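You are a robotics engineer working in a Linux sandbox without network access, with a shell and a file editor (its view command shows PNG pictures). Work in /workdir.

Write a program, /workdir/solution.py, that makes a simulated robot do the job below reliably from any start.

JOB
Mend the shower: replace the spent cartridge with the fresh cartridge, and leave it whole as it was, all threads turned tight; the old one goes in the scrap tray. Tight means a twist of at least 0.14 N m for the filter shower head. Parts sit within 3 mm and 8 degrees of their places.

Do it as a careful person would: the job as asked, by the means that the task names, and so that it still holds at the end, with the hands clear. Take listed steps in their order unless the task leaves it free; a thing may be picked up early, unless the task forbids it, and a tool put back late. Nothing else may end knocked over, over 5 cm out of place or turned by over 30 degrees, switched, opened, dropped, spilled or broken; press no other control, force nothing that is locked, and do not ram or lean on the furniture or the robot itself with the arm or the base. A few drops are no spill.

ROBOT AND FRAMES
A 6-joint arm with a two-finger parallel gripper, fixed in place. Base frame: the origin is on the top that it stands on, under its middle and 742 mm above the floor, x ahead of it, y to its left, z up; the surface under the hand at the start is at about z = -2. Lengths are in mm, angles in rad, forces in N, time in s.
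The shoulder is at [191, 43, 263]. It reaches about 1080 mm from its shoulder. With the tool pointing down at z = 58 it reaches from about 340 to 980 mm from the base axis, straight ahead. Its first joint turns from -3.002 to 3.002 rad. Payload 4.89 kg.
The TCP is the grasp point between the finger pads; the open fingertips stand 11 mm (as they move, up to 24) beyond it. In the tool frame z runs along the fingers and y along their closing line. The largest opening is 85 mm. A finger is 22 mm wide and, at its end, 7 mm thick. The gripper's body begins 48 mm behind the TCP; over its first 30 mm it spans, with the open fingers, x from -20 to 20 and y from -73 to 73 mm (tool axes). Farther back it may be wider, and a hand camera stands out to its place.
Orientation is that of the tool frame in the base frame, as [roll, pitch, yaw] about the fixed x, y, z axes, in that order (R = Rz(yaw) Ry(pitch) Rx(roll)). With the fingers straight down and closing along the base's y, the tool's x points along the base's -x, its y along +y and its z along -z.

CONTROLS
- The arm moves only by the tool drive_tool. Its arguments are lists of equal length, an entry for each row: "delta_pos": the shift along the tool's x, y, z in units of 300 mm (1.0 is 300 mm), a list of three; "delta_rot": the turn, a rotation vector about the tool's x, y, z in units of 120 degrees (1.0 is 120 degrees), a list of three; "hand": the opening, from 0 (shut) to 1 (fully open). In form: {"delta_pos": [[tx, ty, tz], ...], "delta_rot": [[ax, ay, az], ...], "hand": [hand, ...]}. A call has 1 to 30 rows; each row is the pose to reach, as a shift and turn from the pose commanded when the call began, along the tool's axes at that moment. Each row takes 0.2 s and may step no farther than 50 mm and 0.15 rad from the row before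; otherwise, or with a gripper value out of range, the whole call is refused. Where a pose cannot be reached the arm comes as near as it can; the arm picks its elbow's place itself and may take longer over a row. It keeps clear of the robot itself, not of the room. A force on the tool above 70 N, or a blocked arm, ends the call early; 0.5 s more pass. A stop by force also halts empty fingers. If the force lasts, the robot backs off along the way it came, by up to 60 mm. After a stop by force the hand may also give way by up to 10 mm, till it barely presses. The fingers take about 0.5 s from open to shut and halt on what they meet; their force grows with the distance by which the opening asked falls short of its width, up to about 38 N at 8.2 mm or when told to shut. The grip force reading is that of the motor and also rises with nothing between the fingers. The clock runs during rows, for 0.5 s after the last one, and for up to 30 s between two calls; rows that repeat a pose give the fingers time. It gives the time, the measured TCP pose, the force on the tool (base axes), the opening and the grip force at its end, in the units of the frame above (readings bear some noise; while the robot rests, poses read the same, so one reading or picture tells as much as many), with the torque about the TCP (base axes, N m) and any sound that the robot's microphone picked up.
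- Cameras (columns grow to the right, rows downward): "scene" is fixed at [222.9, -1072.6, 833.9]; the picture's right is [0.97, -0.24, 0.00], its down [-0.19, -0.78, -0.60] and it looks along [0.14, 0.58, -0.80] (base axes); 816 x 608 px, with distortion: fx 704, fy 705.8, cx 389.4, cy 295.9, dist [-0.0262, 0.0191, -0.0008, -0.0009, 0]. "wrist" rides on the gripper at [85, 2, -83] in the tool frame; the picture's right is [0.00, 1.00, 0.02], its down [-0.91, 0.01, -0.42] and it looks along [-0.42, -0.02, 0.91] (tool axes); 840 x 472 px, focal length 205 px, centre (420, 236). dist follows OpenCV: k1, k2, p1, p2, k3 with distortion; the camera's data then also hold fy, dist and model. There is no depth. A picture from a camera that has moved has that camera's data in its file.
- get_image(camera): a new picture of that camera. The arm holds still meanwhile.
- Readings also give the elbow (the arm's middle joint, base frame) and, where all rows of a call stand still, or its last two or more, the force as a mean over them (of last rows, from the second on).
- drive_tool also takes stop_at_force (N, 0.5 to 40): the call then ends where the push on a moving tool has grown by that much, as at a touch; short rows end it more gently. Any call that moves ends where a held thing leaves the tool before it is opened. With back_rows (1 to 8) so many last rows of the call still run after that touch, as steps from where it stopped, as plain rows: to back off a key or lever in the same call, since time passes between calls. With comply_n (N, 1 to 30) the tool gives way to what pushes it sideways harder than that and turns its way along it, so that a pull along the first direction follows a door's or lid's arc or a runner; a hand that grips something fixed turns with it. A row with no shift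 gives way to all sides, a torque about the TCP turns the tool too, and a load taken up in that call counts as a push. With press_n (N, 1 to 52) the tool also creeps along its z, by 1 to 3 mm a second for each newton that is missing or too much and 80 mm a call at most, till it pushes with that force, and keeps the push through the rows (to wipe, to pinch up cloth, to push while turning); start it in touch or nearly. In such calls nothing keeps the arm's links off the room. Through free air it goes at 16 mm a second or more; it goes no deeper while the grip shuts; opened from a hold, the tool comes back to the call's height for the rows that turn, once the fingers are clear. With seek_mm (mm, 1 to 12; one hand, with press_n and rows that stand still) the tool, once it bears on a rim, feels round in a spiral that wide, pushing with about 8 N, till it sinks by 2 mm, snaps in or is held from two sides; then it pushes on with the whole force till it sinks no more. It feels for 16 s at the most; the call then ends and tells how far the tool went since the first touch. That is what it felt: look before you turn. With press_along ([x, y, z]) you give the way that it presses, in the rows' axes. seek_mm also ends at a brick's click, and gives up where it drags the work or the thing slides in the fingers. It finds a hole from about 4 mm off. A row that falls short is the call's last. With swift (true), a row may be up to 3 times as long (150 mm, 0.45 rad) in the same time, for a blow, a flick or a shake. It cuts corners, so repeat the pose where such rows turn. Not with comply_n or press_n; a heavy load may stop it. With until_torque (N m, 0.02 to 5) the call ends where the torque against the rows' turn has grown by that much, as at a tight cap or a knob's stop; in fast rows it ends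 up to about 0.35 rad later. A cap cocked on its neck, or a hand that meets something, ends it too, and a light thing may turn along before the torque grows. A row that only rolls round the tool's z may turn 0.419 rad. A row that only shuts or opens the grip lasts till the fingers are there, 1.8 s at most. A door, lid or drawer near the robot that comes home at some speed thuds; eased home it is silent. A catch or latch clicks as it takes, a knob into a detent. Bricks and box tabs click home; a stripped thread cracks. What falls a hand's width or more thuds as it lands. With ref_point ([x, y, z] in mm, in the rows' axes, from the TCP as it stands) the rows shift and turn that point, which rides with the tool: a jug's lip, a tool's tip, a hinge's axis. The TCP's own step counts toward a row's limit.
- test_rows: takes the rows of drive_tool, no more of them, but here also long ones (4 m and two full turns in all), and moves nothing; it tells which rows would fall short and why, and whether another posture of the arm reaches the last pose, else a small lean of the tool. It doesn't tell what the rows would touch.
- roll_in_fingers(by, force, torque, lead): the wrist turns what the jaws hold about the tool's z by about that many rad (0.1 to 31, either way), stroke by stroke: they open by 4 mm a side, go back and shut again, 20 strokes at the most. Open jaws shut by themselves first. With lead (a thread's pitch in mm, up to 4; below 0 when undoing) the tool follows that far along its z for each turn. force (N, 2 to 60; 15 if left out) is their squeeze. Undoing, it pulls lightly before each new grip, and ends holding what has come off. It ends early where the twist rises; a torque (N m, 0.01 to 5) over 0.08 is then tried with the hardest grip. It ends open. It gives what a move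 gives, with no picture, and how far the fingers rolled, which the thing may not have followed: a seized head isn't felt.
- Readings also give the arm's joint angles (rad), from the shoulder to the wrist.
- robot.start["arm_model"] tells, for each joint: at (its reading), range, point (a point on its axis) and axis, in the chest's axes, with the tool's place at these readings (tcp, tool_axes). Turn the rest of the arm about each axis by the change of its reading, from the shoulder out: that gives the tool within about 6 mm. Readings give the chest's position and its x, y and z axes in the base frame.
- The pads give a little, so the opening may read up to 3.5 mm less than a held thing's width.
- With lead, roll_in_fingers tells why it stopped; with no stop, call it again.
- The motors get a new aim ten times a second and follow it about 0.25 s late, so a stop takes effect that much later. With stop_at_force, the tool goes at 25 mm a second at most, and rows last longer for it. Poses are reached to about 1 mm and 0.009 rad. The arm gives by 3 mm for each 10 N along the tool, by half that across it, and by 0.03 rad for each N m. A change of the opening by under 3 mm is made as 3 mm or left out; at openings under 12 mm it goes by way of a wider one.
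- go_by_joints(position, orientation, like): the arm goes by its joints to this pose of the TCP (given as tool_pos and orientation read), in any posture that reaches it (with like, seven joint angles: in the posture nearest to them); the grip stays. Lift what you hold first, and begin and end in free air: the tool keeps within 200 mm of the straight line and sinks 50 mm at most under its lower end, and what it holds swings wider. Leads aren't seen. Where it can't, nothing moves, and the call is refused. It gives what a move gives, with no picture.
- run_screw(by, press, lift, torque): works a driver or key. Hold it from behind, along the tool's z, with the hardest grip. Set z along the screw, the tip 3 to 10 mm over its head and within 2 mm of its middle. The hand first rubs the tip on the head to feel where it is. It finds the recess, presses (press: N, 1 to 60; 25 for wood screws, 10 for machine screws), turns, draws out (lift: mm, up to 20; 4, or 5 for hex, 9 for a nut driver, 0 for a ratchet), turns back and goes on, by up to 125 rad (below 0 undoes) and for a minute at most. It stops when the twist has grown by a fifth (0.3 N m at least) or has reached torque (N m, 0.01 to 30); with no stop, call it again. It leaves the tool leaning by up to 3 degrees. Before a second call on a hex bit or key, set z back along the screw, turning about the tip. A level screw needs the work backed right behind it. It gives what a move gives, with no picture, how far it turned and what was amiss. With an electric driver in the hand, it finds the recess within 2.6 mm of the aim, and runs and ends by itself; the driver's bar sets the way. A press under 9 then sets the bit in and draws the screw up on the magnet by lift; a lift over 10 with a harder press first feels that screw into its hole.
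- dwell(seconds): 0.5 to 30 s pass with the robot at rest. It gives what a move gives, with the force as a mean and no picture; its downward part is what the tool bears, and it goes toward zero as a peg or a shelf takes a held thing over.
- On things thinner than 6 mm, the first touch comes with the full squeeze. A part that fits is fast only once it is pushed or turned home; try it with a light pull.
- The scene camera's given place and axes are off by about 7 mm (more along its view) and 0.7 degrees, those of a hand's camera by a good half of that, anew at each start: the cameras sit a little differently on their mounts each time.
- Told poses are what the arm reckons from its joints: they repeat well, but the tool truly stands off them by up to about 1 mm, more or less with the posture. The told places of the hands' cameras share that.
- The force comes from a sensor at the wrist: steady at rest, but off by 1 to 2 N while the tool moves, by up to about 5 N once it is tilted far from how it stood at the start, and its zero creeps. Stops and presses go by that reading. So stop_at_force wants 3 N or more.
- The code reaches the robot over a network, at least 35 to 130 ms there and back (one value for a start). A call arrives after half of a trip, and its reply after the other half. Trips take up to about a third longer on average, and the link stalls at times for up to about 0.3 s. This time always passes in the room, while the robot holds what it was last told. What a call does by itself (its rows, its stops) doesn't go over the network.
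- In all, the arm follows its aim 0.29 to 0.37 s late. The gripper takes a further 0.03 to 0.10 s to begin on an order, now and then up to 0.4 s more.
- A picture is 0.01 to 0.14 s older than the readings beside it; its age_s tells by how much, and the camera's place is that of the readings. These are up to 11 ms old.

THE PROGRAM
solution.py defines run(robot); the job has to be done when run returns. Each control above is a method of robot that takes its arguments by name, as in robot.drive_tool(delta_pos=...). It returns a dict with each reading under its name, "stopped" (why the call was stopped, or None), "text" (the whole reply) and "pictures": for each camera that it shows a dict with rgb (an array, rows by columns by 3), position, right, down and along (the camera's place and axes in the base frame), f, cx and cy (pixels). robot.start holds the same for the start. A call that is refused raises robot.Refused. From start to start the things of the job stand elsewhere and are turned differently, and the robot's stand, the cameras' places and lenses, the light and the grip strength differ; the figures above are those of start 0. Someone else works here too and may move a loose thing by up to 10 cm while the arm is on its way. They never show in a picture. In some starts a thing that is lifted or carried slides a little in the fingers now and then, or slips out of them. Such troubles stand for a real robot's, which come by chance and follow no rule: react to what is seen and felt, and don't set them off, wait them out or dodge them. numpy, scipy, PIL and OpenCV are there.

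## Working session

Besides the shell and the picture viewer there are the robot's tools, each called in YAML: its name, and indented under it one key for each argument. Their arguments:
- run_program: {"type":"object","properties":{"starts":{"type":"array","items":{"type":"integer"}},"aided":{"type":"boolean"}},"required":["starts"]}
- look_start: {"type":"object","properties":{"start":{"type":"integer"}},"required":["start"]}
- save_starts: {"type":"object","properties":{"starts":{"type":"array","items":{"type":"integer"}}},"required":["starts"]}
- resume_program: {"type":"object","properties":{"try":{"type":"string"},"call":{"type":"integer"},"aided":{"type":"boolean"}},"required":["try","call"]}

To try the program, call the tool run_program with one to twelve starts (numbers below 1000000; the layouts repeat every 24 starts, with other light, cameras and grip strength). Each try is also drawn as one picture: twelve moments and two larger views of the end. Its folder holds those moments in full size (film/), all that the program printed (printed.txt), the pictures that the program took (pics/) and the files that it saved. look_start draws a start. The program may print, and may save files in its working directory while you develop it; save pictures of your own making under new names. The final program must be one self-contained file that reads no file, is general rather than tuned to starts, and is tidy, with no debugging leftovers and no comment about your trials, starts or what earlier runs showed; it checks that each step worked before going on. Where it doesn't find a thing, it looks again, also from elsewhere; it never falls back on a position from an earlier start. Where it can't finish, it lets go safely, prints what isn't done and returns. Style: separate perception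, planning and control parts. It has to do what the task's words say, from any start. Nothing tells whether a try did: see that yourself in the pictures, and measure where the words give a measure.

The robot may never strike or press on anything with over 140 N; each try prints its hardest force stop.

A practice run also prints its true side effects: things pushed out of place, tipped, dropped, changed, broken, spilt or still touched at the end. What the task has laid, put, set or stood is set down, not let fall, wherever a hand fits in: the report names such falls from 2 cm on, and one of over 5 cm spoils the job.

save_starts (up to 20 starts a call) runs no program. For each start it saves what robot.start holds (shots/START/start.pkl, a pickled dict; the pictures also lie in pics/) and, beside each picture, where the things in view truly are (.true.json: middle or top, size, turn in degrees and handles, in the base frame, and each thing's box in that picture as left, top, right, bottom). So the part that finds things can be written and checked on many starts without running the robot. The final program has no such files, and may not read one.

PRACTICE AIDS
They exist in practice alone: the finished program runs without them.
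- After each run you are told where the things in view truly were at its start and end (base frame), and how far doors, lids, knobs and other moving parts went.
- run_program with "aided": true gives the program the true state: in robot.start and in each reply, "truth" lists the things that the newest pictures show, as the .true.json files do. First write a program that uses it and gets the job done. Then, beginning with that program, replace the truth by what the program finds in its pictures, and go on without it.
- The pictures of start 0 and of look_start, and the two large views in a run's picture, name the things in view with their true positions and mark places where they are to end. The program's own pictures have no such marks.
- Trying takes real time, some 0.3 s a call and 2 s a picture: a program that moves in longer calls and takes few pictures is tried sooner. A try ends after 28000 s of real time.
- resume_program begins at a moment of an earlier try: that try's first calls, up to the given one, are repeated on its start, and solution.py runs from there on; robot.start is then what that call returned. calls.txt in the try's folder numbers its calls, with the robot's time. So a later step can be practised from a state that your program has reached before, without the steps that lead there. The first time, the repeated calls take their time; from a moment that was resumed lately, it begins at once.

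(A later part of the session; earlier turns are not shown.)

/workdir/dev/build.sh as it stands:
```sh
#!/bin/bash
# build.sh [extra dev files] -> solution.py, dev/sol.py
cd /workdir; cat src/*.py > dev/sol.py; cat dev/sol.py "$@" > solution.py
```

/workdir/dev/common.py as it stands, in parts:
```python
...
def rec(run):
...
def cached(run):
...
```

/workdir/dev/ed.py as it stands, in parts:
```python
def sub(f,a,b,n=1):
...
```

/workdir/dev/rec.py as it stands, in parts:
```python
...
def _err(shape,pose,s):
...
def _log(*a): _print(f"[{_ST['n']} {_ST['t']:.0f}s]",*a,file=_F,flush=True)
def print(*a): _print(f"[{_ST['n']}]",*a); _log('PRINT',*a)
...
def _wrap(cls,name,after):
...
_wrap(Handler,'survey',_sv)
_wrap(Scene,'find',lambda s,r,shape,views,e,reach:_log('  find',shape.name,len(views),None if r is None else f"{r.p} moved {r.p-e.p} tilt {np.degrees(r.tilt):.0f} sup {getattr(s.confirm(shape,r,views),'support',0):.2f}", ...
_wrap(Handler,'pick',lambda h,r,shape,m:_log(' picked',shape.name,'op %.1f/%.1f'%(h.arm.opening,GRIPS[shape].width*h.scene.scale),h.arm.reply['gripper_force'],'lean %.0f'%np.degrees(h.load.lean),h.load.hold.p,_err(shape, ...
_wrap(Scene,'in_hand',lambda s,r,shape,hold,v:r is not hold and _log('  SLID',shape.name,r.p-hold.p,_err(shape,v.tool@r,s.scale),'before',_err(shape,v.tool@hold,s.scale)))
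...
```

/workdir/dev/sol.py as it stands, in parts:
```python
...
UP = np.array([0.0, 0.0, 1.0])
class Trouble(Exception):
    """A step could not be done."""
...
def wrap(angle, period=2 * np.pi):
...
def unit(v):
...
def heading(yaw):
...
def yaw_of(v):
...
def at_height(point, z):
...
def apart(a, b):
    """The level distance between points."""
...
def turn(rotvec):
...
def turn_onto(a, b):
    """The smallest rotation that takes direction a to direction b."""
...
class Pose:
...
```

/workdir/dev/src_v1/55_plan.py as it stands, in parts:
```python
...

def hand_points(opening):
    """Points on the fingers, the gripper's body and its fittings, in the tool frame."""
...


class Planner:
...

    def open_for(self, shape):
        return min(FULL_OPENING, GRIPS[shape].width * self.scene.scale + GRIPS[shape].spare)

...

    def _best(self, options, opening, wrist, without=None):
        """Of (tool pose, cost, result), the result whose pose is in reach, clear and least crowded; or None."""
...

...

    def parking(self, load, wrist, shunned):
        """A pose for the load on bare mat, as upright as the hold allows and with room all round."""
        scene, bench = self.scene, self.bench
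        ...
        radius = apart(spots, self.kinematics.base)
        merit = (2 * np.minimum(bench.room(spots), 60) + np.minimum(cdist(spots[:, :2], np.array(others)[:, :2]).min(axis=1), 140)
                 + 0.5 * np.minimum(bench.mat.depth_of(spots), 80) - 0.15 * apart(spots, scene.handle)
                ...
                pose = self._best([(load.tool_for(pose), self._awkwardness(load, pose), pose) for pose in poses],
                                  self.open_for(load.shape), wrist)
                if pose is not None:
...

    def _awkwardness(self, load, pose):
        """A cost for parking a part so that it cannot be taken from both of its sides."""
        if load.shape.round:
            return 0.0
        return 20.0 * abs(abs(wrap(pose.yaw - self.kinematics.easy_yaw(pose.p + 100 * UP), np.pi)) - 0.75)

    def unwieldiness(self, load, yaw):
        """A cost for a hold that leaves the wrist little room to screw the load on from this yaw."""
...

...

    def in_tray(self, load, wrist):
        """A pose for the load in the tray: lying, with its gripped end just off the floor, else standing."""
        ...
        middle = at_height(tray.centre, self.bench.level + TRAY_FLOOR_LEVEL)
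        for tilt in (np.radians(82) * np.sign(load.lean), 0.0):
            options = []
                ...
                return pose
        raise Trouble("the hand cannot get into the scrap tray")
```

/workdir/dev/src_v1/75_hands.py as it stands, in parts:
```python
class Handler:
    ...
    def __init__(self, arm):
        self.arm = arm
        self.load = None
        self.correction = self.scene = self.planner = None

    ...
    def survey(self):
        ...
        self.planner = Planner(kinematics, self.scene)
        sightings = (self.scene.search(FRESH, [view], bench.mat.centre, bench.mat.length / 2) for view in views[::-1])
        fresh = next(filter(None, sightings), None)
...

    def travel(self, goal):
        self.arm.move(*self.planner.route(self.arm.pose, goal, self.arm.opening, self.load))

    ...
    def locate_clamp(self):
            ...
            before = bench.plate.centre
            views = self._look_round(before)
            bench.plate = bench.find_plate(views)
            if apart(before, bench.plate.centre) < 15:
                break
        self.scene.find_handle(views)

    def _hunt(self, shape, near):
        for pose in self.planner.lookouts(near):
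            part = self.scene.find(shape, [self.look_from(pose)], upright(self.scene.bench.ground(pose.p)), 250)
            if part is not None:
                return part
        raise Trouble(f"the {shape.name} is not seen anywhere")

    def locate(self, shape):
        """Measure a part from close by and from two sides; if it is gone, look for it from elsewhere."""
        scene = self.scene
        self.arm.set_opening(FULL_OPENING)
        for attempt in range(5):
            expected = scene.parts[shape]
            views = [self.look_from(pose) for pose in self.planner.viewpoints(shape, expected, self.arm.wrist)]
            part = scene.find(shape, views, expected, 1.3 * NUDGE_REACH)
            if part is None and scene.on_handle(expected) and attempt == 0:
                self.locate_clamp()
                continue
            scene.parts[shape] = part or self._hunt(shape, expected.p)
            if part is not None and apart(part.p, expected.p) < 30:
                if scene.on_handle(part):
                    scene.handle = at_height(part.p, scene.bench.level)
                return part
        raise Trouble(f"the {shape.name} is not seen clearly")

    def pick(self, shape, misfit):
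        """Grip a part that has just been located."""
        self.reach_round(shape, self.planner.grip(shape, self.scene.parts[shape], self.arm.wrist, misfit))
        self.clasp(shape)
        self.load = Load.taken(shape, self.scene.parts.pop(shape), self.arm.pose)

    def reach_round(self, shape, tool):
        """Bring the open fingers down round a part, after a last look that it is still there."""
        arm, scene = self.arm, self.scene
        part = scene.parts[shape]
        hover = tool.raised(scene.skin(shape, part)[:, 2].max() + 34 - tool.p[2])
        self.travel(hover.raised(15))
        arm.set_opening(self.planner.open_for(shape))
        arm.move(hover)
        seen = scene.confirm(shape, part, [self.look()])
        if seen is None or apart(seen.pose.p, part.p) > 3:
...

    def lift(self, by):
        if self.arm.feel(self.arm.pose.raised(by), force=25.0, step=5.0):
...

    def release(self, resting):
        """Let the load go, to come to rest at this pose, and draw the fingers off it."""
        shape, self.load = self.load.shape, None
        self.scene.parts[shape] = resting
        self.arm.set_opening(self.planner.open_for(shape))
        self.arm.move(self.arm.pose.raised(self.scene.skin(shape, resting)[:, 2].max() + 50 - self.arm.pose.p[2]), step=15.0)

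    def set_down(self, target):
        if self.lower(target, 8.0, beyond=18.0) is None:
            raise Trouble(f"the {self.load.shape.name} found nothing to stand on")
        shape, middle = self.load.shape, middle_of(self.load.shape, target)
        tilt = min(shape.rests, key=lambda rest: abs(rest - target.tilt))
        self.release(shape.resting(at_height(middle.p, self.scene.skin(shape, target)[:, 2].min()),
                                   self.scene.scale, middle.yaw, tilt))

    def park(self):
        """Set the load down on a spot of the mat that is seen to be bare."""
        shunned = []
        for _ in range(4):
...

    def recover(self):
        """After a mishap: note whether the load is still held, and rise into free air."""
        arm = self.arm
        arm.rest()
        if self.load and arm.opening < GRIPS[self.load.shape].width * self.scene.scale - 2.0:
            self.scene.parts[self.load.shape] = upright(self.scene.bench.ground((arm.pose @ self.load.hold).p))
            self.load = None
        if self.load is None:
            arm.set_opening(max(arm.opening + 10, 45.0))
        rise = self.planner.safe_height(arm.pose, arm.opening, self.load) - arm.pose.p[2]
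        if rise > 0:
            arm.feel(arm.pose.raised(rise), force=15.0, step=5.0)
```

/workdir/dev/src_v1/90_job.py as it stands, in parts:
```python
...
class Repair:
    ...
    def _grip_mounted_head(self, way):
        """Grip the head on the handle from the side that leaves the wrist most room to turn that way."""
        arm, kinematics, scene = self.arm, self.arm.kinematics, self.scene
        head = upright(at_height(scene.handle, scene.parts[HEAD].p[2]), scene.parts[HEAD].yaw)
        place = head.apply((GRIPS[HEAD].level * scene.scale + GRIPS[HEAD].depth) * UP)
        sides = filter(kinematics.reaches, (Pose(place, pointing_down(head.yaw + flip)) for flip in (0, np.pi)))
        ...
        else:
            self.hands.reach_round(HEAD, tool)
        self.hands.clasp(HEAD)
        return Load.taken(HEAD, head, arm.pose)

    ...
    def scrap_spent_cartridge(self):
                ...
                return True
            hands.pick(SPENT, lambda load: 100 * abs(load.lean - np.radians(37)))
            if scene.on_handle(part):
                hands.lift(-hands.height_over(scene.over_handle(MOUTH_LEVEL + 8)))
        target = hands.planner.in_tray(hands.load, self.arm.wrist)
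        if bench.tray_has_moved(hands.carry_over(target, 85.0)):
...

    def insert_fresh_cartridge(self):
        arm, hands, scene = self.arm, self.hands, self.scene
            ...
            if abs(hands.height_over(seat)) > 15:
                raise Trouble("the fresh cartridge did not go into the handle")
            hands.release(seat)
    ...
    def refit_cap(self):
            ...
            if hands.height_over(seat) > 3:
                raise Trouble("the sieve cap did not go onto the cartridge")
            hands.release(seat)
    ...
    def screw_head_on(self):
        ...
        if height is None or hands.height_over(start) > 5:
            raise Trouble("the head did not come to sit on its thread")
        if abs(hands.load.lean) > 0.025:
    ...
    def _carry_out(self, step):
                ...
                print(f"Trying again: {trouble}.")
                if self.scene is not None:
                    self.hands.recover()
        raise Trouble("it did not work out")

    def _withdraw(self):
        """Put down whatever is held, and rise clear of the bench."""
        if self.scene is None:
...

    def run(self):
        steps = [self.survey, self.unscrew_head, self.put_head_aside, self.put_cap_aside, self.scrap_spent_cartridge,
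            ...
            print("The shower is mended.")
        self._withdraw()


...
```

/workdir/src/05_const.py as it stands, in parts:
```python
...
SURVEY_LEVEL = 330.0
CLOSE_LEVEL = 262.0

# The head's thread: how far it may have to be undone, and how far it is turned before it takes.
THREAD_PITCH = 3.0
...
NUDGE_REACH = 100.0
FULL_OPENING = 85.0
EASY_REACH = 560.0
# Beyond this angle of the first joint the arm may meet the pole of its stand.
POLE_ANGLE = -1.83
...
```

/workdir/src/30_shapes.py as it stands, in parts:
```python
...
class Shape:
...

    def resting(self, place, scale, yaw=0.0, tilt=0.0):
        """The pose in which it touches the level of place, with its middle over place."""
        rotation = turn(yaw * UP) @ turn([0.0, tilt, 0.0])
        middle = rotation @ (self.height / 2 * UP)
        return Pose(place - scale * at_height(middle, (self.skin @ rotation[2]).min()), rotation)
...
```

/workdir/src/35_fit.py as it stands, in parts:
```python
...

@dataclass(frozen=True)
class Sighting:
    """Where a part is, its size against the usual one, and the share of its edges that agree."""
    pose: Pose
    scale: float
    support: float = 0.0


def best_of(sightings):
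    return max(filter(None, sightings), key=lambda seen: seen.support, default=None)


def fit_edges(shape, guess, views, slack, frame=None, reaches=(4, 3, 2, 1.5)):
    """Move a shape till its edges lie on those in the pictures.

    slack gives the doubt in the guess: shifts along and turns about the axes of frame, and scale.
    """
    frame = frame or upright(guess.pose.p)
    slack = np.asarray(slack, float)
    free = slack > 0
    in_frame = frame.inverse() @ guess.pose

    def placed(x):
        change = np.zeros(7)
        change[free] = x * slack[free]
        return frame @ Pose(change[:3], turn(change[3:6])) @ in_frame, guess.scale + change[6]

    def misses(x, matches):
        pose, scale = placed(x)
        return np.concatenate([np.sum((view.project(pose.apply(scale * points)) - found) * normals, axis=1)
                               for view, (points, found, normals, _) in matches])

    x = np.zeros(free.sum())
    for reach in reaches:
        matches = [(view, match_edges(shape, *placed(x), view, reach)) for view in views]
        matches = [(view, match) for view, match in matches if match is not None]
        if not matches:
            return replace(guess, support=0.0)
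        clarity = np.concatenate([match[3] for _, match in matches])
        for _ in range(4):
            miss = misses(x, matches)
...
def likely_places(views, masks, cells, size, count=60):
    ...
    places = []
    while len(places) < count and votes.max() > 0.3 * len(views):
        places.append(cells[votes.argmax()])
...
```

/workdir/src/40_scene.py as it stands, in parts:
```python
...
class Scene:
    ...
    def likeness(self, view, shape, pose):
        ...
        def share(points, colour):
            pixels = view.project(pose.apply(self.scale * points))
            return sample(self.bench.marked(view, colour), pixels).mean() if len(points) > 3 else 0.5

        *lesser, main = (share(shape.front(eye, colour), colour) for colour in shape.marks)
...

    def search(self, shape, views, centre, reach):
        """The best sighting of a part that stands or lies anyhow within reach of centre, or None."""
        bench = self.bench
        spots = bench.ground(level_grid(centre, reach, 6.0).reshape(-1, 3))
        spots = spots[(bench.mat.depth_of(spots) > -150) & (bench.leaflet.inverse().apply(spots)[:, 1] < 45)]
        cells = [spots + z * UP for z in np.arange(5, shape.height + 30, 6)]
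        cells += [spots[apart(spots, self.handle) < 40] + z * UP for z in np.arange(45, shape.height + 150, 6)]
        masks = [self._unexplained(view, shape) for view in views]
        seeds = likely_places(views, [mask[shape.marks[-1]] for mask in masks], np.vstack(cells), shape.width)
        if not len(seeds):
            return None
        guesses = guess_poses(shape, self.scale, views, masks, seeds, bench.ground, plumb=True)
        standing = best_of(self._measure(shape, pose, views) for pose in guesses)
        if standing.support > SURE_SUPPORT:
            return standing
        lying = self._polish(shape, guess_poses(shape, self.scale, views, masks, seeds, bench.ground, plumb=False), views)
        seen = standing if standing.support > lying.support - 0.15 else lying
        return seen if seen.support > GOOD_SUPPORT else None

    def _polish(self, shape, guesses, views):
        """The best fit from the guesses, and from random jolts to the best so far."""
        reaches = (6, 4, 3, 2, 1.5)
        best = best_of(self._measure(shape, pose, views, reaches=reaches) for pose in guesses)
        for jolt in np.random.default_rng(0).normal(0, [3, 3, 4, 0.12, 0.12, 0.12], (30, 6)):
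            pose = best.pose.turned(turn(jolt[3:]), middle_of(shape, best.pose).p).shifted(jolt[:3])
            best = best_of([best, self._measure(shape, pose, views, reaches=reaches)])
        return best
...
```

```bash
cd /workdir && cat dev/dry.py && PYTHONPATH=dev python - <<'E'
from ed import sub
def between(f,a,b,new):
    s=open(f).read(); i=s.index(a); j=s.index(b,i) if b else len(s); open(f,'w').write(s[:i]+new+s[j:])
open('dev/ed.py','a').write('''
def between(f,a,b,new):
    f='/workdir/'+f; s=open(f).read(); i=s.index(a); j=s.index(b,i) if b else len(s); open(f,'w').write(s[:i]+new+s[j:])
''')
# ---- shapes / scene
sub('src/30_shapes.py','yaw=0.0, tilt=0.0):','yaw=0.0, tilt=0.0, spin=0.0):')
sub('src/30_shapes.py','turn([0.0, tilt, 0.0])\n','turn([0.0, tilt, 0.0]) @ turn(spin * UP)\n')
sub('src/40_scene.py','''            return sample(self.bench.marked(view, colour), pixels).mean() if len(points) > 3 else 0.5
''','''            pixels = pixels[view.unhidden(pixels)] if len(pixels) else pixels
            return sample(self.bench.marked(view, colour), pixels).mean() if len(pixels) > 3 else 0.5
''')
between('src/40_scene.py','    def search(','    def _polish(','''    def search(self, shape, views, centre, reach):
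        """The best sighting of a part that sits on the handle, or stands or lies within reach of centre; or None."""
        bench = self.bench
        spots = bench.ground(level_grid(centre, reach, 6.0).reshape(-1, 3))
        spots = spots[(bench.mat.depth_of(spots) > -250) & (bench.leaflet.inverse().apply(spots)[:, 1] < 45)]
        cells = [spots + z * UP for z in np.arange(5, shape.height + 30, 6)]
        masks = [self._unexplained(view, shape) for view in views]
        seeds = likely_places(views, [mask[shape.marks[-1]] for mask in masks], np.vstack(cells), shape.width)
        guesses = guess_poses(shape, self.scale, views, masks, seeds, bench.ground, plumb=True)
        standing = best_of(self._measure(shape, pose, views) for pose in guesses + self._seats(shape))
        if standing.support > SURE_SUPPORT:
            return standing
        guesses = guess_poses(shape, self.scale, views, masks, seeds, bench.ground, plumb=False)
        lying = self._polish(shape, guesses, views)
        if abs(lying.pose.axis[2]) > 0.99:
            righting = turn_onto(lying.pose.axis, np.sign(lying.pose.axis[2]) * UP)
            lying = self._measure(shape, lying.pose.turned(righting, middle_of(shape, lying.pose).p), views)
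        seen = best_of([standing, lying] if lying.support > standing.support + 0.15 else [standing])
        return seen if seen.support > GOOD_SUPPORT else None

    def _seats(self, shape):
        if shape.round:
            return [self.seat(shape)]
        return [self.over_handle(SEAT_LEVELS[shape] + 6, yaw) for yaw in np.arange(0, 2 * np.pi, 0.26)]

''')
sub('src/40_scene.py','seen = best_of([standing, lying] if lying.support > standing.support + 0.15 else [standing])','seen = lying if lying.support > standing.support + 0.1 else standing')
sub('src/35_fit.py','while len(places) < count and votes.max() > 0.3 * len(views):','while not places or (len(places) < count and votes.max() > 0.3 * len(views)):')
# ---- planner
between('src/55_plan.py','@dataclass','def hand_points','''@dataclass(frozen=True)
class Grip:
    """How a part is held: at which level on it, how far beyond the TCP, with which openings, from how many sides."""
    level: float
    depth: float
    width: float
    spare: float
    squeeze: float
    sides: int = 24


# The first grip of each part is the usual one; the others get at it where it lies awkwardly.
CARTRIDGE_GRIPS = [Grip(74.0, 16.0, 22.4, 20.0, 22.0), Grip(74.0, 16.0, 22.4, 9.0, 22.0),
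                   Grip(42.0, 16.0, 22.4, 9.0, 22.0)]
GRIPS = {FRESH: CARTRIDGE_GRIPS, SPENT: CARTRIDGE_GRIPS,
         CAP: [Grip(6.5, 19.5, 23.5, 18.0, 3.0), Grip(6.5, 19.5, 23.5, 8.0, 3.0)],
         HEAD: [Grip(82.2, 5.0, 67.5, 20.0, 67.0, sides=2), Grip(28.0, 10.0, 36.8, 14.0, 36.0)]}


@dataclass(frozen=True)
class Load:
    """A part in the fingers; hold is its pose in the tool frame."""
    shape: Shape
    grip: Grip
    hold: Pose

    @staticmethod
    def taken(shape, grip, part, tool):
        """The load that a part becomes when the fingers shut on it and centre it."""
        seen = tool.inverse() @ part
        contact = seen.apply(grip.level * UP)
        hold = seen.turned(turn_onto(seen.axis, unit(seen.axis * [1, 0, 1])), contact).shifted(-contact * [0, 1, 0])
        if shape.round:
            hold = Pose(hold.p, turn([0.0, np.arctan2(hold.axis[0], hold.axis[2]), 0.0]))
        return Load(shape, grip, hold)

    def tool_for(self, part):
        return part @ self.hold.inverse()

    def resting(self, place, scale, yaw, tilt):
        """The part's pose when set down with a level closing line; it is higher if the fingers touch first."""
        pose = self.shape.resting(place, scale, yaw, np.copysign(tilt, self.lean), np.pi / 2 - yaw_of(self.hold.R[1]))
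        return pose.raised(max(0.0, place[2] + 1.5 - lowest_tip(self.tool_for(pose), self.grip.width * scale)))

    @property
    def lean(self):
        """The tool's lean, as in pointing_down, when the part is upright."""
        return float(np.arctan2(-self.hold.axis[0], -self.hold.axis[2]))

    @property
    def fit_to_seat(self):
        return self.grip.level == GRIPS[self.shape][0].level and abs(self.lean) < 0.52


def lowest_tip(tool, opening):
    tips = [(x, y, finger_reach(opening)) for x in (-11, 11) for y in (-opening / 2 - 7, opening / 2 + 7)]
    return tool.apply(tips)[:, 2].min()


''')
sub('src/55_plan.py','''    def open_for(self, shape):
        return min(FULL_OPENING, GRIPS[shape].width * self.scene.scale + GRIPS[shape].spare)''','''    def open_for(self, grip):
        return min(FULL_OPENING, grip.width * self.scene.scale + grip.spare)''')
sub('src/55_plan.py','self.open_for(load.shape)','self.open_for(load.grip)',9)
between('src/55_plan.py','    def _best(','    def parking(','''    def _best(self, options, wrist, without=None):
        """Of (cost, tool pose, grip, result), the result whose pose is in reach, clear and least crowded; or None."""
        best, least = None, np.inf
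        for cost, tool, grip, result in sorted(options, key=lambda option: option[0]):
            if cost >= least:
                break
            joints, reached = self.kinematics.solve(tool)
            points = self._points(tool, joints, self.open_for(grip))
            if not reached or np.any(points[:, 2] < self.tops(points, 1.0, without=without)):
                continue
            cost += abs(joints[-1] - wrist) + sum(np.sum(points[:, 2] < self.tops(points, margin, without=without))
                                                  for margin in (6.0, 15.0, 30.0))
            if cost < least and self.kinematics.reaches(tool.raised(self.bench.level + CARRY_LEVEL - tool.p[2])):
                best, least = result, cost
        return best

    def viewpoints(self, shape, part, wrist):
        """Two poses over a part from which the camera sees it from different sides."""
        middle = middle_of(shape, part).p
        high = at_height(middle, self.bench.level + CARRY_LEVEL + 10)
        easy = self.kinematics.easy_yaw(high)
        high = self.kinematics.within_reach(Pose(high, pointing_down(easy))).p
        place = at_height(high, self.scene.skin(shape, part)[:, 2].max() + 40)
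        rolls = np.arange(-2.7, 2.8, 0.45)
        poses = [Pose(place, pointing_down(easy - roll)) for roll in rolls]
        lifts = np.maximum([self.safe_height(pose, FULL_OPENING) - place[2] for pose in poses], 0)
        sights = [np.linspace(middle, pose.apply(CAMERA_PLACE), 12)[2:] for pose in poses]
        hidden = [np.sum(sight[:, 2] < self.tops(sight, 6.0, without=shape)) for sight in sights]
        costs = lifts / 20 + 3 * np.array(hidden) + 0.5 * np.abs(rolls - wrist)
        i = int(np.argmin(costs[:-3] + costs[3:]))
        pair = sorted((i, i + 3), key=lambda j: abs(rolls[j] - wrist))
        return [poses[j].raised(lifts[i:i + 4].max()) for j in pair]

    def lookouts(self, near):
        """Places from over which the camera covers the mat and the table before it, the nearest first."""
        mat, frontward = self.bench.mat, -self.bench.leaflet.R[:, 1]
        places = [mat.centre + along * heading(mat.yaw) + across * frontward
                  for across in (0, 240) for along in (-360, -120, 120, 360)]
        return [near] + sorted(places, key=lambda place: apart(place, near))

    def grip(self, shape, part, wrist, misfit):
        """The grip and the tool's pose to take a part; misfit(load) tells how badly a hold suits what comes next."""
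        scene = self.scene
        floor = scene.over_handle(MOUTH_LEVEL + 2).p[2] if scene.on_handle(part) else -np.inf
        floor = max(floor, scene.skin(shape, part)[:, 2].min(), self.bench.ground(middle_of(shape, part).p)[2]) + 2
        options = []
        for (rank, grip), lean in product(enumerate(GRIPS[shape]), np.radians(9.25) * np.arange(-19, 20)):
            for side in np.linspace(0, 2 * np.pi, grip.sides, endpoint=False):
                tool = part @ Pose(scene.scale * grip.level * UP, pointing_down(side, lean)) @ upright(-grip.depth * UP)
                tilt, slope = np.pi - tool.tilt, abs(tool.R[2, 1])
                short = max(0.0, floor - min(lowest_tip(tool, width) for width in (grip.width, self.open_for(grip))))
                if tilt < 1.03 and slope < 0.55 and short < 3 + grip.width / 5:
                    tool = tool.raised(short)
                    cost = misfit(Load.taken(shape, grip, part, tool)) + 60 * rank + 10 * tilt + 100 * slope
                    options.append((cost, tool, grip, (grip, tool)))
        choice = self._best(options, wrist, shape)
        if choice is None:
            raise Trouble(f"the hand cannot get at the {shape.name}")
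        return choice

''')
sub('src/55_plan.py','"""A pose for the load on bare mat, as upright as the hold allows and with room all round."""','"""A pose for the load on bare mat with room all round: upright, or lying if the hold allows no more."""')
between('src/55_plan.py','        merit = (2 *','    def unwieldiness','''        to_others = cdist(spots[:, :2], np.array(others)[:, :2]).min(axis=1)
        merit = (2 * np.minimum(bench.room(spots), 60) + np.minimum(to_others, 140)
                 + 0.5 * np.minimum(bench.mat.depth_of(spots), 80) - 0.15 * apart(spots, scene.handle)
                 + 0.5 * np.minimum(-bench.leaflet.inverse().apply(spots)[:, 1], 130)
                 - 0.5 * np.abs(radius - np.clip(radius, 420, 810)))
        tilts = (0.0, 0.45, np.pi / 2) if load.shape is CAP else (0.0, np.pi / 2)
        for tilt, i in product(tilts + (np.pi,) * (load.shape is CAP), np.argsort(-merit)[:120:4]):
            if abs(abs(load.lean) - tilt) < 1.03:
                poses = [load.resting(spots[i], scene.scale, yaw, tilt) for yaw in self.YAWS]
                pose = self._best([(self._awkwardness(load.shape, pose), load.tool_for(pose), load.grip, pose)
                                   for pose in poses], wrist)
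                if pose is not None:
                    return pose
        raise Trouble(f"there is no room to put the {load.shape.name} down")

    def _awkwardness(self, shape, pose):
        """A cost for leaving a part so that it cannot be stood up, or not be taken from both of its sides."""
        if abs(pose.axis[2]) < 0.5:
            grip = GRIPS[shape][0]
            tool = Pose(pose.apply(grip.level * UP) + 4 * UP, pointing_down(yaw_of(-pose.axis), -0.93))
            return 0.0 if self._best([(0.0, tool @ upright(-grip.depth * UP), grip, True)], 0.0) else 80.0
        if shape.round:
            return 0.0
        return 20.0 * abs(abs(wrap(pose.yaw - self.kinematics.easy_yaw(pose.p + 100 * UP), np.pi)) - 0.75)

''')
sub('src/55_plan.py','''        tilts = (0.0, 0.45, np.pi / 2) if load.shape is CAP else (0.0, np.pi / 2)
        for tilt, i in product(tilts + (np.pi,) * (load.shape is CAP),''','''        tilts = (0.0, 0.45, np.pi / 2, np.pi) if load.shape is CAP else (0.0, np.pi / 2)
        for tilt, i in product(tilts,''')
sub('src/55_plan.py','''        return self._best([(load.tool_for(seat), 0.0, seat) for seat in seats], self.open_for(load.grip), wrist)''','''        return self._best([(0.0, load.tool_for(seat), load.grip, seat) for seat in seats if load.fit_to_seat], wrist)''')
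between('src/55_plan.py','        for tilt in (np.radians(82)','        raise Trouble("the hand cannot get into','''        for tilt in (np.radians(82), 0.0):
            options = []
            for inward, footward, yaw in product((0, 15, 30), (0, 10) if tilt else (0,), tray.yaw + self.YAWS):
                pose = load.resting(middle - inward * self.kinematics.outward(middle), self.scene.scale, yaw, tilt)
                pose = pose.shifted(-footward * at_height(pose.axis, 0.0))
                gap = tray.depth_of(self.scene.skin(load.shape, pose)).min()
                if gap > 14:
                    options.append((30.0 - min(gap, 30.0), load.tool_for(pose), load.grip, pose))
            pose = self._best(options, wrist)
            if pose is not None:
                return pose
''')
sub('src/55_plan.py','''        if load.shape.round:
            return 0.0
        joints, reached''','''        if not load.fit_to_seat:
            return 100.0
        if load.shape.round:
            return 0.0
        joints, reached''')
sub('src/05_const.py','CLOSE_LEVEL = 262.0\n','CLOSE_LEVEL = 262.0\nCARRY_LEVEL = 270.0\n')
sub('src/05_const.py','FULL_OPENING = 85.0\n','FULL_OPENING = 85.0\nCAMERA_PLACE = np.array([82.0, 0.0, -80.0])\n')
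# ---- handler
H='src/75_hands.py'
sub(H,'        self.load = None\n        self.correction','        self.load = self.lost = None\n        self.correction')
between(H,'        sightings = (self.scene.search(FRESH','    def travel','''        fresh = self.scene.search(FRESH, views[:4] + views[-4:], bench.mat.centre, bench.mat.length / 2)
        self.scene.parts[FRESH] = fresh.pose if fresh else self._hunt(FRESH, bench.mat.centre)

''')
sub(H,'''            views = self._look_round(before)
''','''            views = self._look_round(before)
            if not self.scene.handle_has_moved(views):
                break
''')
between(H,'    def _hunt(','    def lift(','''    def _hunt(self, shape, near):
        """Look for a part from high over one place after another."""
        best = None
        for place in self.planner.lookouts(near):
            best = best_of([best, self.scene.search(shape, self._look_round(place), place, 240.0)])
            if best is not None and best.support > SURE_SUPPORT - 0.1:
                break
        if best is None:
            raise Trouble(f"the {shape.name} is not seen anywhere")
        return best.pose

    def locate(self, shape):
        """Measure a part from close by and from two sides; if it is gone, look for it from elsewhere."""
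        scene = self.scene
        self.arm.set_opening(FULL_OPENING)
        for attempt in range(5):
            if self.lost is shape:
                scene.parts[shape], self.lost = self._hunt(shape, scene.parts[shape].p), None
            expected = scene.parts[shape]
            views = [self.look_from(pose) for pose in self.planner.viewpoints(shape, expected, self.arm.wrist)]
            if attempt == 0 and scene.on_handle(expected) and not scene.confirm(shape, expected, views):
                self.locate_clamp()
                continue
            part = scene.find(shape, views, expected)
            if part is None:
                self.lost = shape
                continue
            scene.parts[shape] = part
            if apart(middle_of(shape, part).p, middle_of(shape, expected).p) < 30:
                if scene.on_handle(part) and part.tilt < 0.01:
                    scene.handle = at_height(part.p, scene.bench.level)
                return part
        raise Trouble(f"the {shape.name} is not seen clearly")

    def pick(self, shape, misfit):
        """Grip a part that has just been located."""
        grip, tool = self.planner.grip(shape, self.scene.parts[shape], self.arm.wrist, misfit)
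        self.reach_round(shape, grip, tool)
        self.clasp(shape, grip)
        self.load = Load.taken(shape, grip, self.scene.parts.pop(shape), self.arm.pose)

    def reach_round(self, shape, grip, tool):
        """Bring the open fingers down round a part, after a last look that it is still there."""
        arm, scene = self.arm, self.scene
        part = scene.parts[shape]
        hover = tool.raised(scene.skin(shape, part)[:, 2].max() + 34 - tool.p[2])
        self.travel(hover.raised(15))
        arm.set_opening(self.planner.open_for(grip))
        arm.move(hover)
        seen = scene.confirm(shape, part, [self.look()], doubt=4.0 if part.tilt < 0.01 else 1.0)
        if seen is None or apart(middle_of(shape, seen.pose).p, middle_of(shape, part).p) > 3:
            raise Trouble(f"the {shape.name} is no longer where it was")
        if arm.feel(tool, force=8.0, step=5.0):
            raise Trouble(f"the fingers met something on their way round the {shape.name}")
        arm.settle(tool)

    def clasp(self, shape, grip):
        width = grip.width * self.scene.scale
        self.arm.set_opening(width - grip.squeeze)
        if abs(self.arm.opening - width) > 2.0:
            self.arm.rest()
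        if abs(self.arm.opening - width) > 2.0:
            raise Trouble(f"the fingers did not shut on the {shape.name}")

''')
between(H,'    def release(','    def park(','''    def release(self, resting):
        """Let the load go, to come to rest at this pose, and draw the fingers off it."""
        arm, load = self.arm, self.load
        self.scene.parts[load.shape], self.load = resting, None
        arm.set_opening(self.planner.open_for(load.grip))
        arm.move(arm.pose.raised(self.scene.skin(load.shape, resting)[:, 2].max() + 50 - arm.pose.p[2]), step=15.0)

    def set_down(self, target):
        shape = self.load.shape
        if self.lower(target, 8.0, beyond=18.0) is None:
            raise Trouble(f"the {shape.name} found nothing to stand on")
        if shape.round:
            middle = middle_of(shape, target).p
            tilt = min(shape.rests, key=lambda rest: abs(rest - target.tilt))
            target = shape.resting(self.scene.bench.ground(middle), self.scene.scale, yaw_of(target.axis), tilt)
        self.release(target)

''')
between(H,'    def recover(',None,'''    def recover(self):
        """After a mishap: note whether the load is still held, and rise into free air."""
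        arm, load = self.arm, self.load
        arm.rest()
        if load and arm.opening < load.grip.width * self.scene.scale - 2.0:
            below = self.scene.bench.ground(middle_of(load.shape, arm.pose @ load.hold).p)
            self.scene.parts[load.shape] = upright(below)
            self.load, self.lost = None, load.shape
        if self.load is None:
            arm.set_opening(max(arm.opening + 10, 45.0))
        rise = self.planner.safe_height(arm.pose, arm.opening, self.load) - arm.pose.p[2]
        if rise > 0:
            arm.feel(arm.kinematics.within_reach(arm.pose.raised(rise)), force=15.0, step=5.0)

    def withdraw(self):
        """Put down whatever is held, if need be just where it is, and rise clear of the bench."""
        arm, level = self.arm, self.scene.bench.level
        try:
            self.recover()
            if self.load is not None:
                self.park()
        except Trouble:
            if self.load is not None:
                arm.feel(arm.pose.raised(level - arm.pose.p[2]), step=3.0)
                self.release(arm.pose @ self.load.hold)
        self.travel(arm.kinematics.within_reach(arm.pose.raised(level + SURVEY_LEVEL + 30 - arm.pose.p[2])))


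''')
J='src/90_job.py'
between(J,'    def _withdraw(','    def run(','')
sub(J,'''        self._withdraw()
''','''        try:
            if self.scene is not None:
                self.hands.withdraw()
        except Trouble as trouble:
            print(f"The hand could not withdraw: {trouble}.")
''')
sub(J,'''        arm, kinematics, scene = self.arm, self.arm.kinematics, self.scene
''','''        arm, kinematics, scene, grip = self.arm, self.arm.kinematics, self.scene, GRIPS[HEAD][0]
''')
sub(J,'(GRIPS[HEAD].level * scene.scale + GRIPS[HEAD].depth)','(grip.level * scene.scale + grip.depth)')
sub(J,'''reach_round(HEAD, tool)
        self.hands.clasp(HEAD)
        return Load.taken(HEAD, head''','''reach_round(HEAD, grip, tool)
        self.hands.clasp(HEAD, grip)
        return Load.taken(HEAD, grip, head''')
sub(J,'''            hands.pick(SPENT, lambda load: 100 * abs(load.lean - np.radians(37)))
''','''            hands.pick(SPENT, lambda load: 100 * abs(load.lean - np.radians(37)) * (part.tilt < 0.5))
''')
sub(J,'''    def insert_fresh_cartridge(self):''','''    def _back_off(self, reason):
        """Put down a load that would not go on, so that both it and the handle are measured afresh."""
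        self.hands.recover()
        if self.hands.load is not None:
            self.hands.park()
        self.hands.locate_clamp()
        raise Trouble(reason)

    def insert_fresh_cartridge(self):''')
for r in ("the fresh cartridge did not go into the handle","the sieve cap did not go onto the cartridge","the head did not come to sit on its thread"):
    sub(J,f'raise Trouble("{r}")',f'self._back_off("{r}")')
sub('dev/rec.py',"lambda s,r,shape,views,e,reach:","lambda s,r,shape,views,e:")
sub('dev/rec.py',"GRIPS[shape].width*h.scene.scale),","h.load.grip.width*h.scene.scale),'grip',GRIPS[shape].index(h.load.grip),")
sub('dev/rec.py',"_wrap(Handler,'pick'","_wrap(Scene,'search',lambda s,r,shape,views,c,reach:_log('  search',shape.name,len(views),r and f'{r.support:.2f} {_err(shape,r.pose,s.scale)}'))\n_wrap(Handler,'pick'")
E
dev/build.sh
```

```text
from common import *; from sol import *
import os,time
np.set_printoptions(precision=0)
def dry(run):
    P=cached(run); s=P.scene; k=P.kinematics; o=[]; w=0
    L=lambda p:s.bench.leaflet.inverse().apply(p)[:2]
    def take(sh,m):
        t=P.grip(sh,s.parts[sh],0,m); return Load.taken(sh,s.parts.pop(sh),t)
    try:
        for sh in (HEAD,CAP):
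            l=take(sh,lambda l:100*abs(l.lean))
            if sh is HEAD: s.parts.update({CAP:s.seat(CAP),SPENT:s.seat(SPENT)})
            s.parts[sh]=P.parking(l,w,[]); o.append(f'{sh.name[-4:]} {np.degrees(l.lean):.0f} {L(s.parts[sh].p)}')
        l=take(SPENT,lambda l:100*abs(l.lean-np.radians(37))); p=P.in_tray(l,w); o.append(f'spent {np.degrees(l.lean):.0f} tilt {np.degrees(p.tilt):.0f} gap {s.bench.tray.depth_of(s.skin(SPENT,p)).min():.0f}')
        for sh in (FRESH,CAP):
            l=take(sh,lambda l:100*abs(l.lean)); p=P.onto_handle(l,P.YAWS,0); o.append(f'{np.degrees(l.lean):.0f} {p is not None}'); s.parts[sh]=s.seat(sh)
        l=take(HEAD,lambda l:100*abs(l.lean)); o.append(f'{np.degrees(l.lean):.0f}')
    except Trouble as t: o.append(str(t))
    print(run,'H',L(s.handle),'T',L(s.bench.tray.centre),*o,sep=' | ')
if __name__=='__main__':
  for f in sorted(os.listdir('cache')): dry(f[:-4])
```

```bash
cd /workdir/dev && cat > dry.py <<'E'
from common import *; from sol import *
import os,time
np.set_printoptions(precision=0)
def dry(run,lying):
    P=cached(run); s=P.scene; k=P.kinematics; o=[]; w=0; b=s.bench; yaw0=s.parts[HEAD].yaw
    def take(sh,m):
        g,t=P.grip(sh,s.parts[sh],0,m); return Load.taken(sh,g,s.parts.pop(sh),t)
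    def bring(sh):
        r=''
        for i in range(6):
            Y=P.YAWS if sh.round else [yaw0]
            l=take(sh,lambda l:200*abs(l.lean)+P.unwieldiness(l,Y[0])); r+=f'{np.degrees(l.lean):.0f}'+'*'*GRIPS[sh].index(l.grip)
            if P.onto_handle(l,Y,0): return r
            p=P.parking(l,0,[]); r+=f'>{np.degrees(p.tilt):.0f} '
            s.parts[sh]=sh.resting(b.ground(middle_of(sh,p).p),s.scale,yaw_of(p.axis),min(sh.rests,key=lambda t:abs(t-p.tilt))) if sh.round else p
        return r+'LOOP'
    try:
        for sh in (HEAD,CAP):
            l=take(sh,lambda l:100*abs(l.lean))
            if sh is HEAD: s.parts.update({CAP:s.seat(CAP),SPENT:s.seat(SPENT)})
            s.parts[sh]=P.parking(l,w,[]); o.append(f'{np.degrees(l.lean):.0f}')
        l=take(SPENT,lambda l:100*abs(l.lean-np.radians(37))); p=P.in_tray(l,w); o.append(f'spent {np.degrees(l.lean):.0f} tilt {np.degrees(p.tilt):.0f} gap {b.tray.depth_of(s.skin(SPENT,p)).min():.0f} z {s.skin(SPENT,p)[:,2].min()-b.level:.0f}')
        if lying:
            o=[]; rng=np.random.default_rng(int(run.split('start')[1])); keep=dict(s.parts)
            for sh,t in ((FRESH,90),(HEAD,96),(HEAD,-96),(CAP,180)):
                G=b.grid[(b.room(b.grid)>sh.height/2+12)&(b.mat.depth_of(b.grid)>20)]; q=G[rng.integers(len(G))]
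                s.parts={sh:sh.resting(q,s.scale,rng.uniform(0,6.3),np.radians(t))}
                try: o.append(bring(sh))
                except Trouble as e: o.append(f'FAIL {str(e)[:15]} r{apart(q,k.base):.0f} L{b.leaflet.inverse().apply(q)[1]:.0f}')
        else:
            for sh in (FRESH,CAP,HEAD): o.append(bring(sh)); s.parts[sh]=s.seat(sh)
    except Trouble as t: o.append(str(t))
    print(run[9:],*o,sep=' | ',flush=True)
for f in sorted(os.listdir('cache')): dry(f[:-4],len(sys.argv)>1)
E
(timeout 570 python dry.py > /tmp/d1 2>&1 &  timeout 570 python dry.py 1 > /tmp/d2 2>&1; wait); cat /tmp/d1 /tmp/d2
```

```text
1 | -0 | -0 | spent 37 tilt 82 gap 25 z 4 | -0 | -0 | -0
10 | -0 | -0 | spent 37 tilt 82 gap 31 z 4 | -0 | -0 | -0
11 | -0 | -0 | spent 37 tilt 0 gap 51 z 4 | 9 | -0 | -0
13 | -0 | -0 | spent 37 tilt 82 gap 26 z 4 | -0 | -0 | -0
2 | -0 | -0 | spent 37 tilt 0 gap 52 z 4 | -0 | -0 | -0
3 | -0 | -0 | spent 37 tilt 82 gap 29 z 4 | -0 | -0 | -0
4 | -0 | -0 | spent 37 tilt 82 gap 24 z 4 | -0 | -0 | -0
5 | -0 | -0 | spent 37 tilt 82 gap 26 z 4 | -0 | -0 | -0
6 | -0 | -0 | spent 37 tilt 82 gap 27 z 4 | -0 | -0 | -0
7 | -0 | -0 | spent 37 tilt 82 gap 22 z 4 | -0 | -0 | -0
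8 | -0 | -0 | spent 37 tilt 82 gap 28 z 4 | -0 | -0 | -0
9 | -0 | -0 | spent 37 tilt 82 gap 18 z 4 | -0 | -0 | -0
12 | -0 | -0 | spent 37 tilt 82 gap 35 z 4 | -0 | -0 | -0
17 | -0 | -0 | spent 37 tilt 0 gap 38 z 4 | -0 | -0 | -0
18 | -0 | -0 | spent 37 tilt 0 gap 51 z 4 | 9 | -0 | -0
14 | -0 | -0 | spent 37 tilt 82 gap 19 z 4 | -0 | -0 | -0
16 | -0 | -0 | spent 37 tilt 82 gap 25 z 4 | -0 | -0 | -0
19 | -0 | -0 | spent 37 tilt 82 gap 20 z 4 | -0 | -0 | -0
21 | -0 | -0 | spent 37 tilt 0 gap 39 z 4 | -0 | -0 | -0
22 | -0 | -0 | spent 37 tilt 82 gap 35 z 4 | -0 | -0 | -0
23 | -0 | -0 | spent 37 tilt 82 gap 32 z 4 | -0 | -0 | -0
35 | -0 | -0 | spent 37 tilt 0 gap 50 z 4 | 9 | -0 | -0
44 | -0 | -0 | spent 37 tilt 82 gap 30 z 4 | -0 | -0 | -0
1 | 37>0 -0 | 65>90 46>0 -0 | 37*>0 -0 | 130>90 37>0 -0
10 | 65>90 37>0 -0 | 46>0 -0 | 37*>0 -0 | 130>90 37>0 -0
11 | FAIL the hand cannot r1103 L-219 | FAIL the hand cannot r1144 L-258 | FAIL the hand cannot r1012 L-264 | 130>90 74>26 -0
13 | 65>90 46>0 -0 | 56>0 -0 | FAIL the hand cannot r1041 L-290 | FAIL the hand cannot r1001 L-252
2 | 46>0 -0 | 74*>90 65*>90 65*>90 65*>90 65*>90 65*>90 LOOP | FAIL the hand cannot r1014 L-281 | 130>90 46>0 -0
3 | -92>90 37>0 -0 | 102*>90 37>0 -0 | 37*>0 -0 | 130>90 37>0 -0
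4 | 102>90 37>0 -0 | 46>0 -0 | -46*>0 -0 | 130>90 37>0 -0
5 | 56>0 -0 | 74*>90 37>0 -0 | 46*>0 -0 | 130>90 37>0 -0
6 | 56>0 -0 | 56*>90 37>0 -0 | 56*>90 37>0 -0 | 130>90 37>0 -0
7 | 37>0 -0 | 46*>0 -0 | 37>0 -0 | 130>90 37>0 -0
8 | 37**>0 -0 | -56>0 -0 | -46*>0 -0 | 130>90 37>0 -0
9 | 37>0 -0 | 46*>0 -0 | 46*>0 -0 | 130>90 37>0 -0
12 | 65>90 37>0 -0 | -56>0 -0 | 46>0 -0 | 130>90 37>0 -0
17 | 74>90 65>90 56>0 -0 | -92>90 -92>90 -92>90 -92>90 -92>90 -92>90 LOOP | 56*>90 56*>90 56*>90 56*>90 56*>90 56*>90 LOOP | 130>90 65>26 -0
18 | -74>90 56>0 -0 | FAIL the hand cannot r1001 L-265 | FAIL the hand cannot r1004 L-268 | 130>90 74>26 -0
14 | 37>0 -0 | 37>0 -0 | 55>0 -0 | 130>90 37>0 -0
16 | 37>0 -0 | 65*>90 37>0 -0 | 56*>90 37*>0 -0 | 130>90 37>0 -0
19 | 37>0 -0 | -65>90 37>0 -0 | 56>0 -0 | 130>90 37>0 -0
21 | FAIL the hand cannot r1048 L-276 | -74*>90 65*>90 65*>90 65*>90 65*>90 65*>90 LOOP | FAIL the hand cannot r1059 L-277 | FAIL the hand cannot r1078 L-275
22 | -83>90 37>0 -0 | 74*>90 37>0 -0 | 74*>90 37>0 -0 | 130>90 37>0 -0
23 | -111>90 37>0 -0 | 65*>90 37>0 -0 | 65*>90 37>0 -0 | 130>90 37>0 -0
35 | -74>90 56>0 -0 | FAIL the hand cannot r1069 L-274 | FAIL the hand cannot r1121 L-248 | 130>90 74>26 -0
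44 | 37>0 -0 | 46>0 -0 | 65*>90 37*>0 -0 | 130>90 37>0 -0
```

```bash
cd /workdir && PYTHONPATH=dev python - <<'E'
from ed import *
P='src/55_plan.py'
sub(P,"grip, True)], 0.0) else 80.0","grip, True)], 0.0) else np.inf")
sub(P,"if abs(abs(load.lean) - tilt) < 1.03:","if abs(abs(load.lean) - tilt) < 1.2:")
sub(P,"np.argsort(-merit)[:120:4]","np.argsort(-merit)[:240:5]")
sub(P,'''    sides: int = 24
''','''    sides: int = 24

    def tool_on(self, part, scale, side, lean):
        return part @ Pose(scale * self.level * UP, pointing_down(side, lean)) @ upright(-self.depth * UP)
''')
sub(P,"tool = part @ Pose(scene.scale * grip.level * UP, pointing_down(side, lean)) @ upright(-grip.depth * UP)","tool = grip.tool_on(part, scene.scale, side, lean)")
between(P,'    def in_tray(',None,'''    def _in_tray(self, load, tilt, wrist):
        tray, scene = self.bench.tray, self.scene
        middle = self.bench.ground(tray.centre)
        options = []
        for inward, footward, yaw in product((0, 15, 30), (0, 10) if tilt else (0,), tray.yaw + self.YAWS):
            pose = load.resting(middle - inward * self.kinematics.outward(middle), scene.scale, yaw, tilt)
            pose = pose.shifted(-footward * at_height(pose.axis, 0.0))
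            gap = tray.depth_of(scene.skin(load.shape, pose)).min()
            if gap > 14:
                options.append((30.0 - min(gap, 30.0), load.tool_for(pose), load.grip, pose))
        return self._best(options, wrist)

    def into_tray(self, load, wrist):
        """A pose for the load in the tray: lying, with its gripped end just off the floor, else standing."""
        pose = self._in_tray(load, LAYING_TILT, wrist) or self._in_tray(load, 0.0, wrist)
        if pose is None:
            raise Trouble("the hand cannot get into the scrap tray")
        return pose

    def laying_leans(self, shape):
        """The leans of those holds in which a part can be laid in the tray."""
        grip, leans = GRIPS[shape][0], np.radians([37, 46, -46, 55, -55, 83, -83])
        holds = [grip.tool_on(upright(np.zeros(3)), self.scene.scale, np.pi, lean).inverse() for lean in leans]
        return [lean for lean, hold in zip(leans, holds) if self._in_tray(Load(shape, grip, hold), LAYING_TILT, 0.0)]


''')
sub('src/05_const.py','EASY_REACH','LAYING_TILT = np.radians(82)\nEASY_REACH')
J='src/90_job.py'
sub(J,'planner.in_tray','planner.into_tray',3)
sub(J,'''            hands.pick(SPENT, lambda load: 100 * abs(load.lean - np.radians(37)) * (part.tilt < 0.5))
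''','''            leans = hands.planner.laying_leans(SPENT) or [0.0]
            hands.pick(SPENT, lambda load: 200 * np.abs(np.subtract(leans, load.lean)).min())
''')
sub('dev/dry.py',"l=take(SPENT,lambda l:100*abs(l.lean-np.radians(37))); p=P.in_tray(l,w)","A=P.laying_leans(SPENT) or [0]; l=take(SPENT,lambda l:200*np.abs(np.subtract(A,l.lean)).min()); p=P.into_tray(l,w); o.append(np.degrees(A))")
sub('dev/dry.py',"for f in sorted(os.listdir('cache')): dry(f[:-4],len(sys.argv)>1)","for f in sorted(os.listdir('cache')):\n    if f[9:-4] in sys.argv[2:] or len(sys.argv)<3: dry(f[:-4],sys.argv[1]=='1')")
E
dev/build.sh; cd dev; (timeout 570 python dry.py 0 > /tmp/d1 2>&1 &  timeout 570 python dry.py 1 2 17 21 > /tmp/d2 2>&1; wait); grep -v "spent 37 tilt 82" /tmp/d1; cat /tmp/d2
```

```text
11 | -0 | -0 | [ 46.  55. -55.  83. -83.] | spent 46 tilt 82 gap 14 z 4 | 9 | -0 | -0
2 | -0 | -0 | [ 46. -46.  55. -55.  83. -83.] | spent -46 tilt 82 gap 26 z 4 | -0 | -0 | -0
17 | -0 | -0 | [ 46. -46.  55. -55.  83. -83.] | spent -46 tilt 82 gap 26 z 4 | -0 | -0 | -0
18 | -0 | -0 | [ 55. -55.] | spent -56 tilt 82 gap 31 z 4 | 9 | -0 | -0
21 | -0 | -0 | [ 46. -46.  55. -55.  83. -83.] | spent -46 tilt 82 gap 26 z 4 | -0 | -0 | -0
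35 | -0 | -0 | [ 55. -55.  83. -83.] | spent -56 tilt 82 gap 25 z 4 | 9 | -0 | -0
2 | 46>0 -0 | 74*>90 37*>0 -0 | FAIL the hand cannot r1014 L-281 | 130>90 37>0 -0
17 | 74>90 37>0 -0 | -92>90 37>0 -0 | 56*>90 37*>0 -0 | 130>90 37>0 -0
21 | FAIL the hand cannot r1048 L-276 | -74*>90 46*>0 -0 | FAIL the hand cannot r1059 L-277 | FAIL the hand cannot r1078 L-275
```

```bash
cd /workdir && dev/build.sh dev/rec.py && rm -rf dev/src_v2 && cp -r src dev/src_v2 && python -m pyflakes dev/sol.py 2>&1 | head; df -h . | tail -1
```

```text
python3.13: No module named pyflakes
/dev/vda        252G  3.2G   78G   4% /
```

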